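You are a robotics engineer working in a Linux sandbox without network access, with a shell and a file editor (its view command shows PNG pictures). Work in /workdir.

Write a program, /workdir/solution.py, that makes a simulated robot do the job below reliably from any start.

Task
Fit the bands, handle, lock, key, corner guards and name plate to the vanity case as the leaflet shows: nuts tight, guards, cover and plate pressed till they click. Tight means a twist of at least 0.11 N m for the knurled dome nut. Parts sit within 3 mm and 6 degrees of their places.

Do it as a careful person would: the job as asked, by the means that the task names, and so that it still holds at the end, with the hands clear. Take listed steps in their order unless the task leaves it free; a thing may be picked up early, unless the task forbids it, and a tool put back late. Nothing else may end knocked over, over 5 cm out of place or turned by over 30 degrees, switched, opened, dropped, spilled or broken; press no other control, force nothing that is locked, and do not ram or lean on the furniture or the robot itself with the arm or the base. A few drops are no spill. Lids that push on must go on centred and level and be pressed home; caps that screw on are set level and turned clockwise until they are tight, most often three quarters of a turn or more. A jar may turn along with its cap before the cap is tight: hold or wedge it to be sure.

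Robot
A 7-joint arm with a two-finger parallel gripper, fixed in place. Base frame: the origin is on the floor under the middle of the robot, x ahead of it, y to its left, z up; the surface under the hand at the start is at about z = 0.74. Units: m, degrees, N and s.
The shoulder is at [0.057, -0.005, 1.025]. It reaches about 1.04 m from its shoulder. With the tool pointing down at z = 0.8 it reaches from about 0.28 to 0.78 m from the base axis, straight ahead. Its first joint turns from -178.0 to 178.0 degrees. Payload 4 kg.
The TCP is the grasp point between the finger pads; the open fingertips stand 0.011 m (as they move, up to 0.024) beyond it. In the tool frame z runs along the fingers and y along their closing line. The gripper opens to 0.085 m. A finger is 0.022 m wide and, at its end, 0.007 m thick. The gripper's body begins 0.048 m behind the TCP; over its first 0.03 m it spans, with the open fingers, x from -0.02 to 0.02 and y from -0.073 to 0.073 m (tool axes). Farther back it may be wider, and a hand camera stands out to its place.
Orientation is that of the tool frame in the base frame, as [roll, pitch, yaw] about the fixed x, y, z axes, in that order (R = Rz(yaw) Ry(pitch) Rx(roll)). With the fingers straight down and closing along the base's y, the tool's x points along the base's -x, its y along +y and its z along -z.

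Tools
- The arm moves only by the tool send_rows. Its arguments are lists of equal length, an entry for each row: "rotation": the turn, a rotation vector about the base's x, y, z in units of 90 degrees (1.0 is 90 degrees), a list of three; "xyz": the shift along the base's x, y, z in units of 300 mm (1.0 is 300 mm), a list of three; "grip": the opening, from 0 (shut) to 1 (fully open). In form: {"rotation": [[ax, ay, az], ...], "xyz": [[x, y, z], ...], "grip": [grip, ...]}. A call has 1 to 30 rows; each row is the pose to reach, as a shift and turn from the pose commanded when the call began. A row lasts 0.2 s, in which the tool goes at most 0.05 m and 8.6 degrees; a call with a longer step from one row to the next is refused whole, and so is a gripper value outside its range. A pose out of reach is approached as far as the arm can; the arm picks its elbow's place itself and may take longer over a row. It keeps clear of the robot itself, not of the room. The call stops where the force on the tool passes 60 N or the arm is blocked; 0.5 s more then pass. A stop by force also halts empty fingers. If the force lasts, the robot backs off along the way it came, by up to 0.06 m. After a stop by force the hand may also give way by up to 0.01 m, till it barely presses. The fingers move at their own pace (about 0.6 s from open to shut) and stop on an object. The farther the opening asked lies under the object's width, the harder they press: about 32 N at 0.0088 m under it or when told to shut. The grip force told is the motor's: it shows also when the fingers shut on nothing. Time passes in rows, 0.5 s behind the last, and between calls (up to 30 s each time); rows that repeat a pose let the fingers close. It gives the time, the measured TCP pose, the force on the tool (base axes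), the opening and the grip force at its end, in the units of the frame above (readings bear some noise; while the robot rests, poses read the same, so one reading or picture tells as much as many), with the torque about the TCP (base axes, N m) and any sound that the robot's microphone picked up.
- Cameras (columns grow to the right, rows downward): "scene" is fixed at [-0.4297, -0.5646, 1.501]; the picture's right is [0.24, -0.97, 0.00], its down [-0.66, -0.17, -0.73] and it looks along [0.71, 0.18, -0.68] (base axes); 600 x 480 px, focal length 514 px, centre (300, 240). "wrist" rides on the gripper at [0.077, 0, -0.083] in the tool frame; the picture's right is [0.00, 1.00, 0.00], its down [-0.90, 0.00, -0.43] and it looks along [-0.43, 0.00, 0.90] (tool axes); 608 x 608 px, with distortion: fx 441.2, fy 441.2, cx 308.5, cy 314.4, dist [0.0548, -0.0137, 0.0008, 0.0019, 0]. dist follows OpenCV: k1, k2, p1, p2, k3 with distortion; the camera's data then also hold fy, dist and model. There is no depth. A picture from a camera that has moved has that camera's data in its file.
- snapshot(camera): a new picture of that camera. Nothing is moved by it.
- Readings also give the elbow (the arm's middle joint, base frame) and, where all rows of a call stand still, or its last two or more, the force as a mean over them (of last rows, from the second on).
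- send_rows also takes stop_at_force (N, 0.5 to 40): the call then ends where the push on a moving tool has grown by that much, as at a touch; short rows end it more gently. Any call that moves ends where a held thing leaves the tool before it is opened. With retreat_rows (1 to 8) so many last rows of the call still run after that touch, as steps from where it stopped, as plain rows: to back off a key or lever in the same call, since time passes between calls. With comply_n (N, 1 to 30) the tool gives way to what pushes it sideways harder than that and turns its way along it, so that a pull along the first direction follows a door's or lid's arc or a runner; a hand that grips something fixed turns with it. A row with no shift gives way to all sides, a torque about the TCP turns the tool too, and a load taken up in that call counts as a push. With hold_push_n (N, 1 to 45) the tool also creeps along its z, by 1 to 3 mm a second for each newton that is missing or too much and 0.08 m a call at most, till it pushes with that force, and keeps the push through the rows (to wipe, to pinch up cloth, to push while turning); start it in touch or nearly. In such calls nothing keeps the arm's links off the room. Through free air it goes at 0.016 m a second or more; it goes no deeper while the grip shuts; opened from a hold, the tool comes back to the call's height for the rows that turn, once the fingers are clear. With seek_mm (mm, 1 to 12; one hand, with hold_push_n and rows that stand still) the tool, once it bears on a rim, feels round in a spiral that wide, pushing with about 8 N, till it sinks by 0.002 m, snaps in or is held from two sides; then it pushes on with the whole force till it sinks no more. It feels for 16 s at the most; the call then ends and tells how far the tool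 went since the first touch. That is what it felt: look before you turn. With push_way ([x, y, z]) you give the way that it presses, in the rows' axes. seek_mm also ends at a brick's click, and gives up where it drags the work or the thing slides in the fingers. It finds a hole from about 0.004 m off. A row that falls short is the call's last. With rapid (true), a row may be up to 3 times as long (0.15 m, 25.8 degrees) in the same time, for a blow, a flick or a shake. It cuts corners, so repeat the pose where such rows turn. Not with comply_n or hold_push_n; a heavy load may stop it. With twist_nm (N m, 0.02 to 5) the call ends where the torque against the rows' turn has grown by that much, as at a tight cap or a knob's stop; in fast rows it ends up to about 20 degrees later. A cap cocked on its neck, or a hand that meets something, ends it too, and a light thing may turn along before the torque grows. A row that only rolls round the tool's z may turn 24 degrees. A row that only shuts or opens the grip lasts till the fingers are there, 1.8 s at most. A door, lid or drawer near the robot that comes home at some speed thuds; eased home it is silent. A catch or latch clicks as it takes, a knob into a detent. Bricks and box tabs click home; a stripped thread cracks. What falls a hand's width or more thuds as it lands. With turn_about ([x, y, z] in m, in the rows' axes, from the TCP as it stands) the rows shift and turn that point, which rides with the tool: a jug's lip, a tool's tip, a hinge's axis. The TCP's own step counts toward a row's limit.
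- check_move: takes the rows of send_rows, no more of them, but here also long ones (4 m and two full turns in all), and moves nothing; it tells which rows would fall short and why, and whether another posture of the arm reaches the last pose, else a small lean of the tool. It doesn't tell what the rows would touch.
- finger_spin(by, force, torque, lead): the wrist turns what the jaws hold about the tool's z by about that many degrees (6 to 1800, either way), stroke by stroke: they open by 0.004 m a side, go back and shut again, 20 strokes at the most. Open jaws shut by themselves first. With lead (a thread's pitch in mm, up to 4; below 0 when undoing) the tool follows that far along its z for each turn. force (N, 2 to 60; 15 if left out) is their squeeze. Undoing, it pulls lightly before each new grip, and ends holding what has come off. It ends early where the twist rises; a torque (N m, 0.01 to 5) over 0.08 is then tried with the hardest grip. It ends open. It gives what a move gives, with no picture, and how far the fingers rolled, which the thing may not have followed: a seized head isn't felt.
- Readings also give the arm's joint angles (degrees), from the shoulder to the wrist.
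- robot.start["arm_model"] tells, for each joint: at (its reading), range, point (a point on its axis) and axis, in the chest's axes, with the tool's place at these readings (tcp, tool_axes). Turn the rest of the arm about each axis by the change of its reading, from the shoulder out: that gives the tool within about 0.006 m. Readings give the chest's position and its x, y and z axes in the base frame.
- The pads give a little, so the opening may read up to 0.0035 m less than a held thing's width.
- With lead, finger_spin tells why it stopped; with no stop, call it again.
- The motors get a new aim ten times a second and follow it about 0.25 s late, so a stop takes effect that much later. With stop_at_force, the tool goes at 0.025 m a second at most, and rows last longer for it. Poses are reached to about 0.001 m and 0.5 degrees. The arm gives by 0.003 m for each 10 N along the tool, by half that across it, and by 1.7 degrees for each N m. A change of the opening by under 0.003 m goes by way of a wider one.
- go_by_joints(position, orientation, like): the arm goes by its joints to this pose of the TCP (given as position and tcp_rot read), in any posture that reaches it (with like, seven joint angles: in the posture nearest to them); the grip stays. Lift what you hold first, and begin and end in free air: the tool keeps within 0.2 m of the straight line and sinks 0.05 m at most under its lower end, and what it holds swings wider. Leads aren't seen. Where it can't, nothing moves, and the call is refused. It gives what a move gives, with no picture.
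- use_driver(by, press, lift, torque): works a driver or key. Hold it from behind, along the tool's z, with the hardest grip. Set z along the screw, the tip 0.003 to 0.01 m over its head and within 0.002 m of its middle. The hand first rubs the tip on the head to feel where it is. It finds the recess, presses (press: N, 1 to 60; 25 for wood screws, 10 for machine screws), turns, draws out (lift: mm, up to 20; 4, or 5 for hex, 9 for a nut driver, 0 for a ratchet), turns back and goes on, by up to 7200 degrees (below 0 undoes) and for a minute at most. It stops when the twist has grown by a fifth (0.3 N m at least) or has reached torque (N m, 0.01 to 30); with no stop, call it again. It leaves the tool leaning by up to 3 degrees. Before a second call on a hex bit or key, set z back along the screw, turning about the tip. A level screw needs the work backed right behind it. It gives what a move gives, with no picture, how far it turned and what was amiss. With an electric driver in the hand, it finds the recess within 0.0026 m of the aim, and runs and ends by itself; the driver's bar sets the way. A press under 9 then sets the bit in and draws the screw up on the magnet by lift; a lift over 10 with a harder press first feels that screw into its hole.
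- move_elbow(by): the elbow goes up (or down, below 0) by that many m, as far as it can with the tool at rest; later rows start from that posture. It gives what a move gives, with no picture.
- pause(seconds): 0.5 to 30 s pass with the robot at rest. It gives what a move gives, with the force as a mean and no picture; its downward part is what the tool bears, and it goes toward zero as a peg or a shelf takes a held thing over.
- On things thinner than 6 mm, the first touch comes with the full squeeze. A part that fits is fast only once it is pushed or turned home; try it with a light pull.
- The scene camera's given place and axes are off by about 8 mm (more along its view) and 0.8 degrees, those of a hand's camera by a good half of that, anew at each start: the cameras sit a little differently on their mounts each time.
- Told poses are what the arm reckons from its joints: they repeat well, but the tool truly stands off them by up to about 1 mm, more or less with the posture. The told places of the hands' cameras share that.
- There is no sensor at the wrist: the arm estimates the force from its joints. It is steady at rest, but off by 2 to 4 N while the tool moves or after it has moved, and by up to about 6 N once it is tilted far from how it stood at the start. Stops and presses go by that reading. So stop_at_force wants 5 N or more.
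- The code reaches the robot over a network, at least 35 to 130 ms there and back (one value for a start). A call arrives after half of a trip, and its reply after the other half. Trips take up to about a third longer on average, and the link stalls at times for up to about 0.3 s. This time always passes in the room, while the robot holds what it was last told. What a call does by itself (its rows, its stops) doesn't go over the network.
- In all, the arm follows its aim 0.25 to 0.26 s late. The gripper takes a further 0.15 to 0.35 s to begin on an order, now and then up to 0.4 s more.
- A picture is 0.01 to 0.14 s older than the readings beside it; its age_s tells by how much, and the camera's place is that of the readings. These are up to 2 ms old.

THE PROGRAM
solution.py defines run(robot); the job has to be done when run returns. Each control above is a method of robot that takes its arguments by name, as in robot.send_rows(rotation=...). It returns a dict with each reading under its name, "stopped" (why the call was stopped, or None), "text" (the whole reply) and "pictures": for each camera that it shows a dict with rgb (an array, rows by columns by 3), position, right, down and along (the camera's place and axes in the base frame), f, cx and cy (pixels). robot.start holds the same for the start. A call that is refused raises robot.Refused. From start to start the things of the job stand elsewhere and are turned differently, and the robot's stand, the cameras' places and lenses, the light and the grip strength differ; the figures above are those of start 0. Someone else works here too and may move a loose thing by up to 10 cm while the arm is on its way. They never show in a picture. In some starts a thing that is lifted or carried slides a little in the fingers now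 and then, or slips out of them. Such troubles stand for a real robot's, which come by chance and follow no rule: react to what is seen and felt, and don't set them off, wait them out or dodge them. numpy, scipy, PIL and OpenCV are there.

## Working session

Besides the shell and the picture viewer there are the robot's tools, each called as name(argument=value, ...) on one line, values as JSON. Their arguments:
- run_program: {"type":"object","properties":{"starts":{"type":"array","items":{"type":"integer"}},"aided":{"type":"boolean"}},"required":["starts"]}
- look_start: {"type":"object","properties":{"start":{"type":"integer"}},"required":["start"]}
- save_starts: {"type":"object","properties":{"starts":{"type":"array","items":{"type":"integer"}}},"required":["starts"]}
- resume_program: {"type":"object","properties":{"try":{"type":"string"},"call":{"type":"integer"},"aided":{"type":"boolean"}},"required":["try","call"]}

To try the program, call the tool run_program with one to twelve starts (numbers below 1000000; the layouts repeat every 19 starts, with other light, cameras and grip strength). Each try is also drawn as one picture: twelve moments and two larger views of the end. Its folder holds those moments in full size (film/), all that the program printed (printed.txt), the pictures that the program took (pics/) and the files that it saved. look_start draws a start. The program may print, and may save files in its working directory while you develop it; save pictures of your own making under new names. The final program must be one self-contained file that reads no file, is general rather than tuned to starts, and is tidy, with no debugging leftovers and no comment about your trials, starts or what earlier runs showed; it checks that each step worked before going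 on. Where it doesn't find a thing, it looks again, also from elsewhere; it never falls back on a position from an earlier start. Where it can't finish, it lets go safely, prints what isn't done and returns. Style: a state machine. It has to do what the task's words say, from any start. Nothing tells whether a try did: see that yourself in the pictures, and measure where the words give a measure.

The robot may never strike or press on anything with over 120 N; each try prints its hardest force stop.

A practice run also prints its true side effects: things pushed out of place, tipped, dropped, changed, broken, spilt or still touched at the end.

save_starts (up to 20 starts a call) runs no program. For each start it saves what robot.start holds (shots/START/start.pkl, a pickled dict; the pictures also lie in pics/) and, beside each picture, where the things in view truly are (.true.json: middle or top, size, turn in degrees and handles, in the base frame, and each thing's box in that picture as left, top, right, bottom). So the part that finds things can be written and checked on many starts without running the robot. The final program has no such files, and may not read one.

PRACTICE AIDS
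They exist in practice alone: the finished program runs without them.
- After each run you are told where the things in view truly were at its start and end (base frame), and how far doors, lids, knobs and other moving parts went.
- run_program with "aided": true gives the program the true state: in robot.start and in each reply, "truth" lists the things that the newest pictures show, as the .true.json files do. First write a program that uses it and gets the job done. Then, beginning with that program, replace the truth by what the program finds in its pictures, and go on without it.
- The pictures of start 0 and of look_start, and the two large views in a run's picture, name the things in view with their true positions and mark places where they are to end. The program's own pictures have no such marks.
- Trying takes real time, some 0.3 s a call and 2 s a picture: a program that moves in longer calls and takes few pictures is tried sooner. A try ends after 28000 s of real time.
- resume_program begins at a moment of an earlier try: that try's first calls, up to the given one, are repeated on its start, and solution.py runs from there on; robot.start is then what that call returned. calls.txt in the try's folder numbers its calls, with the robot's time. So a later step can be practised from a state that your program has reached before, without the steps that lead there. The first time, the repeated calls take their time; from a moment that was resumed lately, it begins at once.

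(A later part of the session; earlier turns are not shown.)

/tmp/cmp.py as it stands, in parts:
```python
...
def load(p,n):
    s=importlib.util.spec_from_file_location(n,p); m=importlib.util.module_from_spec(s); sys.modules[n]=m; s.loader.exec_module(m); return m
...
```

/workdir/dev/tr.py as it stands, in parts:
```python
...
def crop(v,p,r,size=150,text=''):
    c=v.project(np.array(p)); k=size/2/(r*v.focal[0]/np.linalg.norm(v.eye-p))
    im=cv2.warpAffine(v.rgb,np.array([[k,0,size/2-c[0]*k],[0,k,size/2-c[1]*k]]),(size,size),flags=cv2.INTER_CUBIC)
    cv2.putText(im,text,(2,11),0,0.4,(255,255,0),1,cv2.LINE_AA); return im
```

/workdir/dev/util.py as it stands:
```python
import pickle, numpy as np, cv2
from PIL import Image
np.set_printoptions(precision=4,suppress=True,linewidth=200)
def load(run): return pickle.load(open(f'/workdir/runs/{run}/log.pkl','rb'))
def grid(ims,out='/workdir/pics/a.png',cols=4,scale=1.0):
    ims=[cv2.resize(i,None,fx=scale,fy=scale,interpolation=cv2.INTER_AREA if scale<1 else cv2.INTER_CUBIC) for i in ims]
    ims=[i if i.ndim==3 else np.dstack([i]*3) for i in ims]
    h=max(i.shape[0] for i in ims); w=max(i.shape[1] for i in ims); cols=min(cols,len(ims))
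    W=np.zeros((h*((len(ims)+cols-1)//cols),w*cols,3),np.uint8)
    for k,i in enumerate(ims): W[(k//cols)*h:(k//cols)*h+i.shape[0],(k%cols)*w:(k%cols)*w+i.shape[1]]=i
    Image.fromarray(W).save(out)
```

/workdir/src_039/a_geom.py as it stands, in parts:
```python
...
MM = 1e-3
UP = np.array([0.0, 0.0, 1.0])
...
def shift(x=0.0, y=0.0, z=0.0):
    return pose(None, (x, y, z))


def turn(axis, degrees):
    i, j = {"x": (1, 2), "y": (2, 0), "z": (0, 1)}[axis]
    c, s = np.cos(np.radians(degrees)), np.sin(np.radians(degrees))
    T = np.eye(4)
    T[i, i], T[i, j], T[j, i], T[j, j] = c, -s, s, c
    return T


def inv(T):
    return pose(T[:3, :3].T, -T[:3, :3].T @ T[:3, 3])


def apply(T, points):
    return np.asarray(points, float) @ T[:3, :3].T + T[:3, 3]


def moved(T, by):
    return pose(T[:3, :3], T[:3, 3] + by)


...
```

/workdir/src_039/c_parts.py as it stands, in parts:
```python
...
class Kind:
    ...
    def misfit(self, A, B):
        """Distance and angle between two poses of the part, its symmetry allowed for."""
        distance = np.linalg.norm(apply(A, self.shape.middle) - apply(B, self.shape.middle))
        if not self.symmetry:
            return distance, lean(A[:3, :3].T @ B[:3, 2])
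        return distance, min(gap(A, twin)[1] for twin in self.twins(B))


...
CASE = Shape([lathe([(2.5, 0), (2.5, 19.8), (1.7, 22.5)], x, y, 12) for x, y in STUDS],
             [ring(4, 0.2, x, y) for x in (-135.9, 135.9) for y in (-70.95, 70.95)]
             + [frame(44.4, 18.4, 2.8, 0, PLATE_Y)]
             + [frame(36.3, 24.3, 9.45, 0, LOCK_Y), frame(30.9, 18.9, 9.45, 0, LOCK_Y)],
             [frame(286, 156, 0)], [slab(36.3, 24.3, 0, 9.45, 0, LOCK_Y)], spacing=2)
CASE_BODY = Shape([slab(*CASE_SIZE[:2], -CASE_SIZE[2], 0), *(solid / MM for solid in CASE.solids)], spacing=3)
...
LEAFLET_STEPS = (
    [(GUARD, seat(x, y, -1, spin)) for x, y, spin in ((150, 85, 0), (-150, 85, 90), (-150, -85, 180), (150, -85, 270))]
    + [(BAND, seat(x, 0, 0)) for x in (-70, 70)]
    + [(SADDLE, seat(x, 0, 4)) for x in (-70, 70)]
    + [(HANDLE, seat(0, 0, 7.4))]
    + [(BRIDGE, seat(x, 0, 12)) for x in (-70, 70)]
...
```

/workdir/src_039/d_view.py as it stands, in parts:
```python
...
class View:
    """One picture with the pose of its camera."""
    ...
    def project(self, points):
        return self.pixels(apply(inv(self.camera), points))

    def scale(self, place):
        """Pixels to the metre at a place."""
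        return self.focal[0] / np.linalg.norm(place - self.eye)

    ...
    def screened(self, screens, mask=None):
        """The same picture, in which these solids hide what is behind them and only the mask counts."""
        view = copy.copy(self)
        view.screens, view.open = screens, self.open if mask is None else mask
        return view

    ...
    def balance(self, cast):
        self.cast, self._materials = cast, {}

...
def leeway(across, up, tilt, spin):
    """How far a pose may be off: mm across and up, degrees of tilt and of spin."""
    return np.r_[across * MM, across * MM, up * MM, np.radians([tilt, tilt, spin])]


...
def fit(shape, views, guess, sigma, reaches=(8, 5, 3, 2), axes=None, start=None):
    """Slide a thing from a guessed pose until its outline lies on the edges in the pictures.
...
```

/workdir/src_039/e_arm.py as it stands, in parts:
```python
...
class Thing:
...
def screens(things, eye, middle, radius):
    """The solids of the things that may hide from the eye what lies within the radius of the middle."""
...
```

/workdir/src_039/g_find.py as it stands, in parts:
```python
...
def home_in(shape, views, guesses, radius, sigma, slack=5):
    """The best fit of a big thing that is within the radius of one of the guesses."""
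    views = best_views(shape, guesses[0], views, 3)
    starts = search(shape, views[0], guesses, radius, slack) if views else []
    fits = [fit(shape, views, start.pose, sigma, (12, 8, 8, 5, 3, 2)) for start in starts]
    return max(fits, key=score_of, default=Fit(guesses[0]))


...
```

```bash
cd /workdir && cat > dev/t62.py <<'EOF'
from lib import *
import lib, json
from lib import *
CASES={53:(486,-411,-134),54:(451,-379,-135),57:(361,-480,133),59:(522,-380,-135),60:(524,0,9),62:(337,-341,-52),63:(358,-282,-91),65:(381,-449,-135),66:(457,170,20),69:(487,-414,-135),74:(550,-4,15),75:(404,-321,35)}
W=Image.new('RGB',(12*130,6*130))
for i,(s,(x,y,a)) in enumerate(CASES.items()):
    C=shift(x*MM,y*MM,0.825)@turn('z',a)
    fs=sorted(glob.glob(f'/workdir/runs/039_start{s}/pics/*wrist.png'),key=lambda p:int(p.split('/')[-1].split('_')[0]))[-3:]
    things=[Thing(k.shape,C@p) for k,p in LEAFLET_STEPS]; vs=[]
    for f in fs:
        v=View(dict(json.load(open(f[:-3]+'json')),rgb=np.array(Image.open(f).convert('RGB')))); v.balance(np.zeros(2))
        F=home_in(CASE,[v],[moved(C,z*UP) for z in (0,-.008,.008)],0.025,leeway(10,10,2,2)); v.camera=C@inv(F.pose)@v.camera
        F=fit(CASE,[v.screened([p for t in things for p in t.planes])],C,leeway(3,3,1,1)); v.camera=C@inv(F.pose)@v.camera
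        if F.score>0.7: vs.append(v)
    out=[]
    for j,(k,p) in enumerate([st for st in LEAFLET_STEPS if st[0].fastening=='press']):
        mid=apply(C@p,k.shape.middle)
        oth=[Thing(CASE_BODY,C)]+[t for t in things if np.linalg.norm(t.middle-mid)>1e-6]
        seen=[v.screened(screens(oth,v.eye,mid,k.shape.radius)) for v in vs]
        F=fit(k.shape,seen,C@p,leeway(3,2,3,4)); d,an=k.misfit(F.pose,C@p); out.append('%.1f/%.1f(%.2f)'%(d/MM,an,F.score))
        v=min(vs,key=lambda v:np.abs(v.project(mid)-(304,230)).max()); c=v.project(mid); r=v.scale(mid)*0.036
        W.paste(Image.fromarray(v.rgb).crop(tuple(int(t) for t in (*(c-r),*(c+r)))).resize((128,128),Image.LANCZOS),(i*130,j*130))
    print(s,len(vs),*out)
W.save('/workdir/pics/pressed039.png')
EOF
./py dev/t62.py
```

```text
53 1 0.0/0.0(0.00) 0.7/1.3(0.84) 0.9/1.3(0.77) 0.0/0.0(0.00) 2.0/1.7(0.84) 1.2/1.0(0.76)
54 2 0.3/1.4(0.90) 0.5/0.9(0.90) 0.9/1.6(0.90) 0.9/1.3(0.66) 0.3/0.5(0.93) 0.3/0.9(0.91)
57 2 0.7/1.9(0.70) 0.4/1.4(0.96) 0.4/0.7(0.82) 0.9/0.5(0.91) 0.3/0.6(0.89) 0.3/1.2(0.89)
59 2 0.4/0.4(0.91) 0.4/0.9(0.83) 0.9/0.9(0.89) 0.5/1.4(0.94) 0.3/1.5(0.93) 0.2/1.1(0.94)
60 3 0.5/0.6(0.81) 0.7/0.8(0.88) 0.5/1.3(0.91) 0.5/0.5(0.83) 0.3/0.4(0.86) 0.4/0.8(0.93)
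62 2 0.2/0.9(0.82) 0.5/1.8(0.87) 0.5/0.4(0.91) 0.4/1.1(0.78) 0.4/1.2(0.89) 0.0/0.2(0.92)
63 2 0.4/0.5(0.83) 0.4/1.0(0.69) 0.8/0.9(0.88) 0.5/0.9(0.97) 0.3/0.3(0.82) 0.2/0.3(0.92)
65 2 1.6/1.0(0.74) 0.4/0.5(0.80) 0.7/1.0(0.47) 1.0/0.6(0.80) 0.3/1.1(0.89) 0.7/1.0(0.91)
66 3 1.3/2.3(0.81) 0.6/1.3(0.75) 0.7/0.4(0.58) 0.5/1.0(0.80) 0.1/1.1(0.84) 1.2/1.8(0.66)
69 1 1.4/3.7(0.74) 0.5/1.0(0.86) 0.7/2.9(0.85) 0.0/0.0(0.00) 0.8/1.6(0.82) 1.4/0.9(0.74)
74 3 0.8/0.7(0.85) 0.7/0.8(0.89) 0.4/1.5(0.93) 0.5/0.4(0.82) 0.2/0.8(0.91) 0.3/0.5(0.93)
75 3 0.5/1.1(0.90) 0.4/0.4(0.58) 0.3/2.2(0.84) 0.7/1.8(0.85) 0.2/0.7(0.86) 0.5/1.0(0.91)
```

View /workdir/pics/pressed039.png

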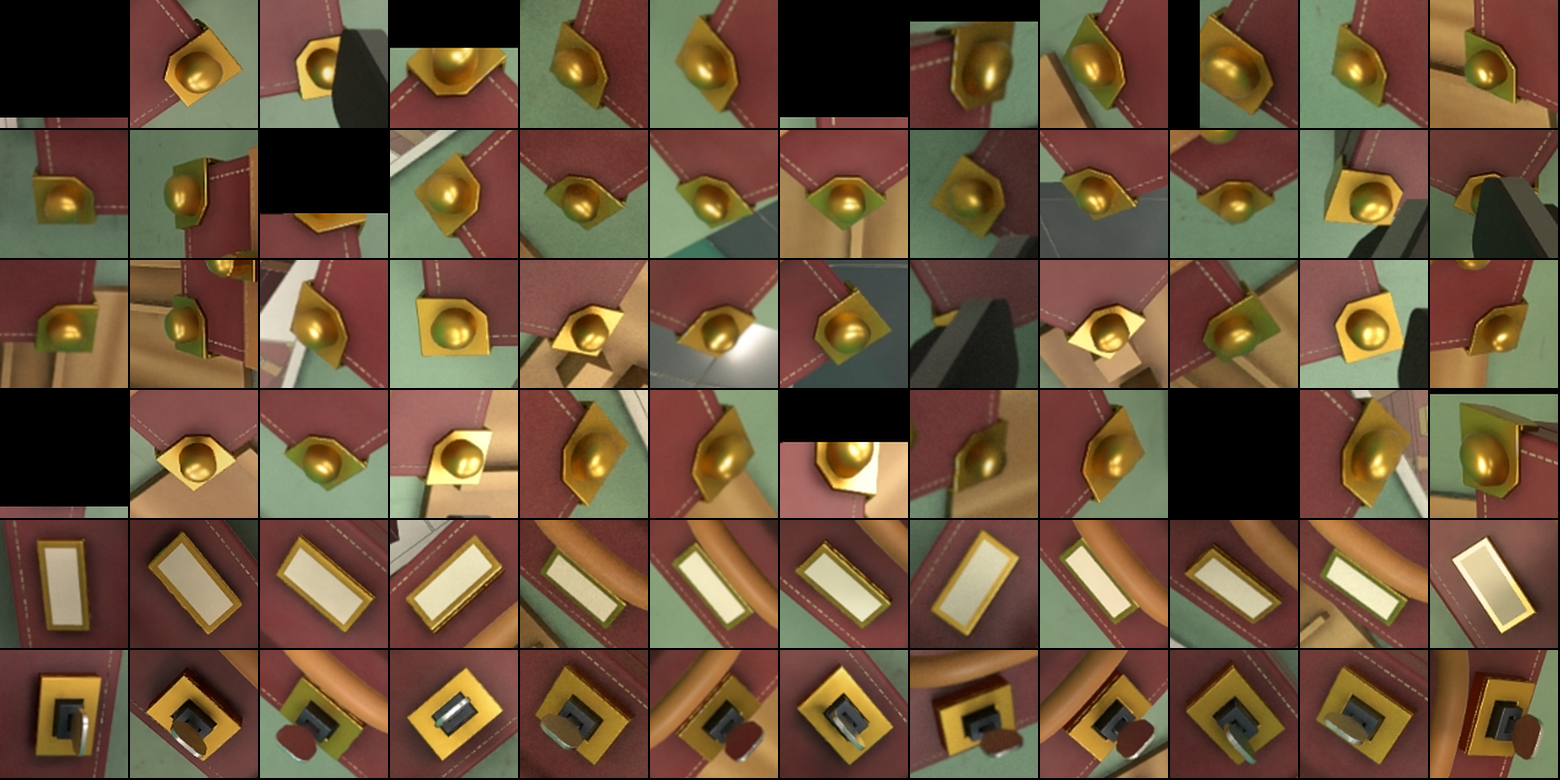

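```bash
cd /workdir && sed -e 's/^W=Image/CASES={k:CASES[k] for k in (53,69)}\nW=Image/' -e 's/\[moved(C,z\*UP) for z in (0,-.008,.008)\]/[moved(C,z*v.camera[:3,2])@turn("z",b) for z in (0,-.006,.006,-.012,.012,-.018,.018) for b in (0,-1,1)]/' -e "s/pressed039/pressed039b/" -e 's/(12\*130,6\*130)/(6*130,2*130)/; s/(i\*130,j\*130)/(j*130,i*130)/' dev/t62.py > dev/t63.py && ./py dev/t63.py; cmp solution.py solution_039.py && echo "solution.py unchanged"
```

```text
53 2 0.4/1.6(0.66) 0.7/0.9(0.83) 0.5/1.1(0.72) 0.0/0.0(0.00) 0.3/2.0(0.92) 0.2/1.6(0.81)
69 1 0.4/0.7(0.97) 0.8/0.9(0.81) 0.6/2.6(0.75) 0.5/1.1(0.97) 0.5/1.5(0.97) 0.9/1.0(0.90)
solution.py unchanged
```

View /workdir/pics/pressed039b.png

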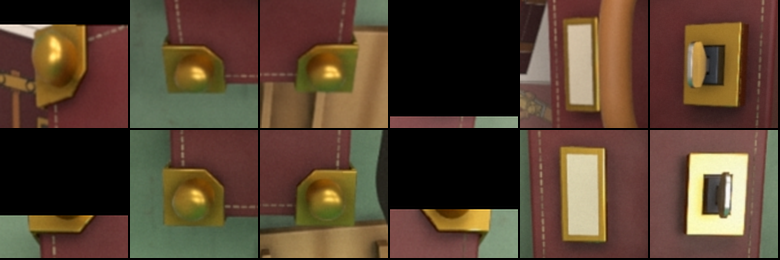

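```bash
cd /workdir && python3 -c "
import glob
from PIL import Image
fs=sorted(glob.glob('runs/039_start53/pics/*wrist.png'),key=lambda p:int(p.split('/')[-1].split('_')[0]))[-2:]+['runs/039_start53/film/11_2260s.png']
ims=[Image.open(f).convert('RGB') for f in fs]; ims=[i.resize((int(i.width*520/i.height),520)) for i in ims]
W=Image.new('RGB',(sum(i.width for i in ims),520)); x=0
for i in ims: W.paste(i,(x,0)); x+=i.width
W.save('pics/end53.png')"
```

```text
(no output)
```

View /workdir/pics/end53.png

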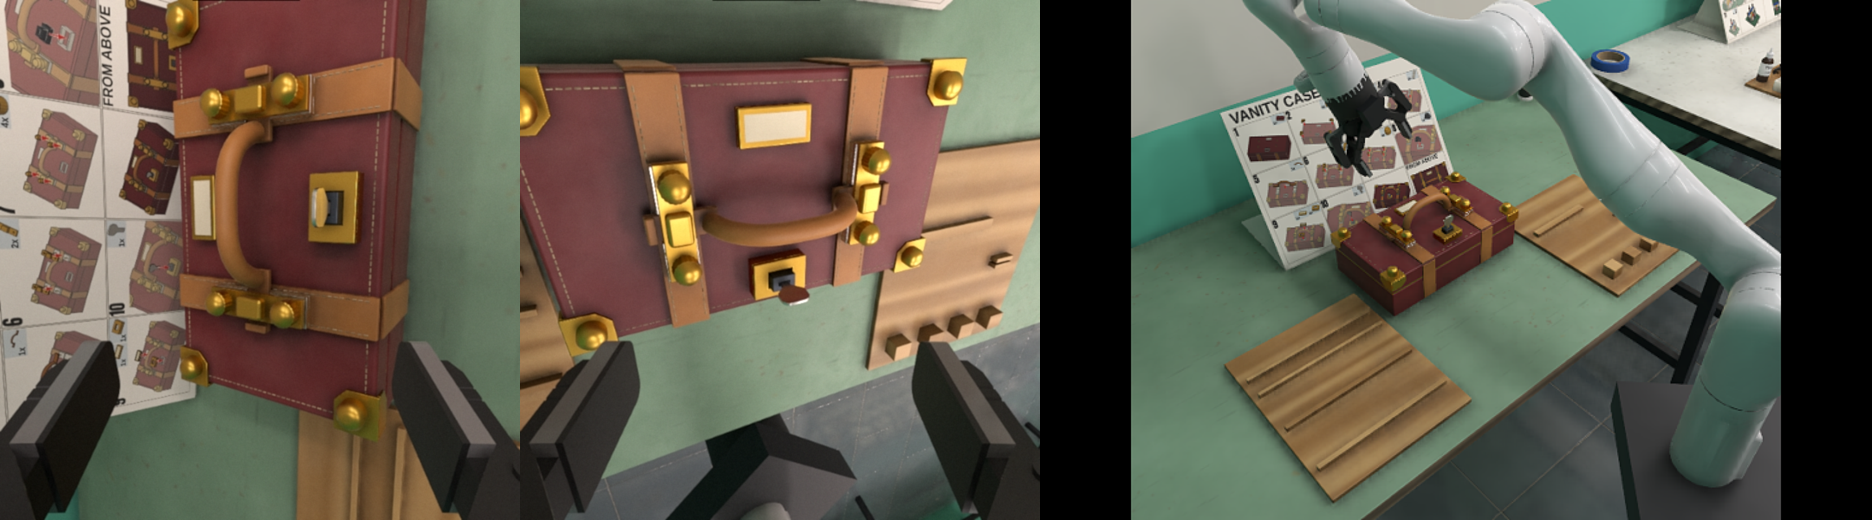

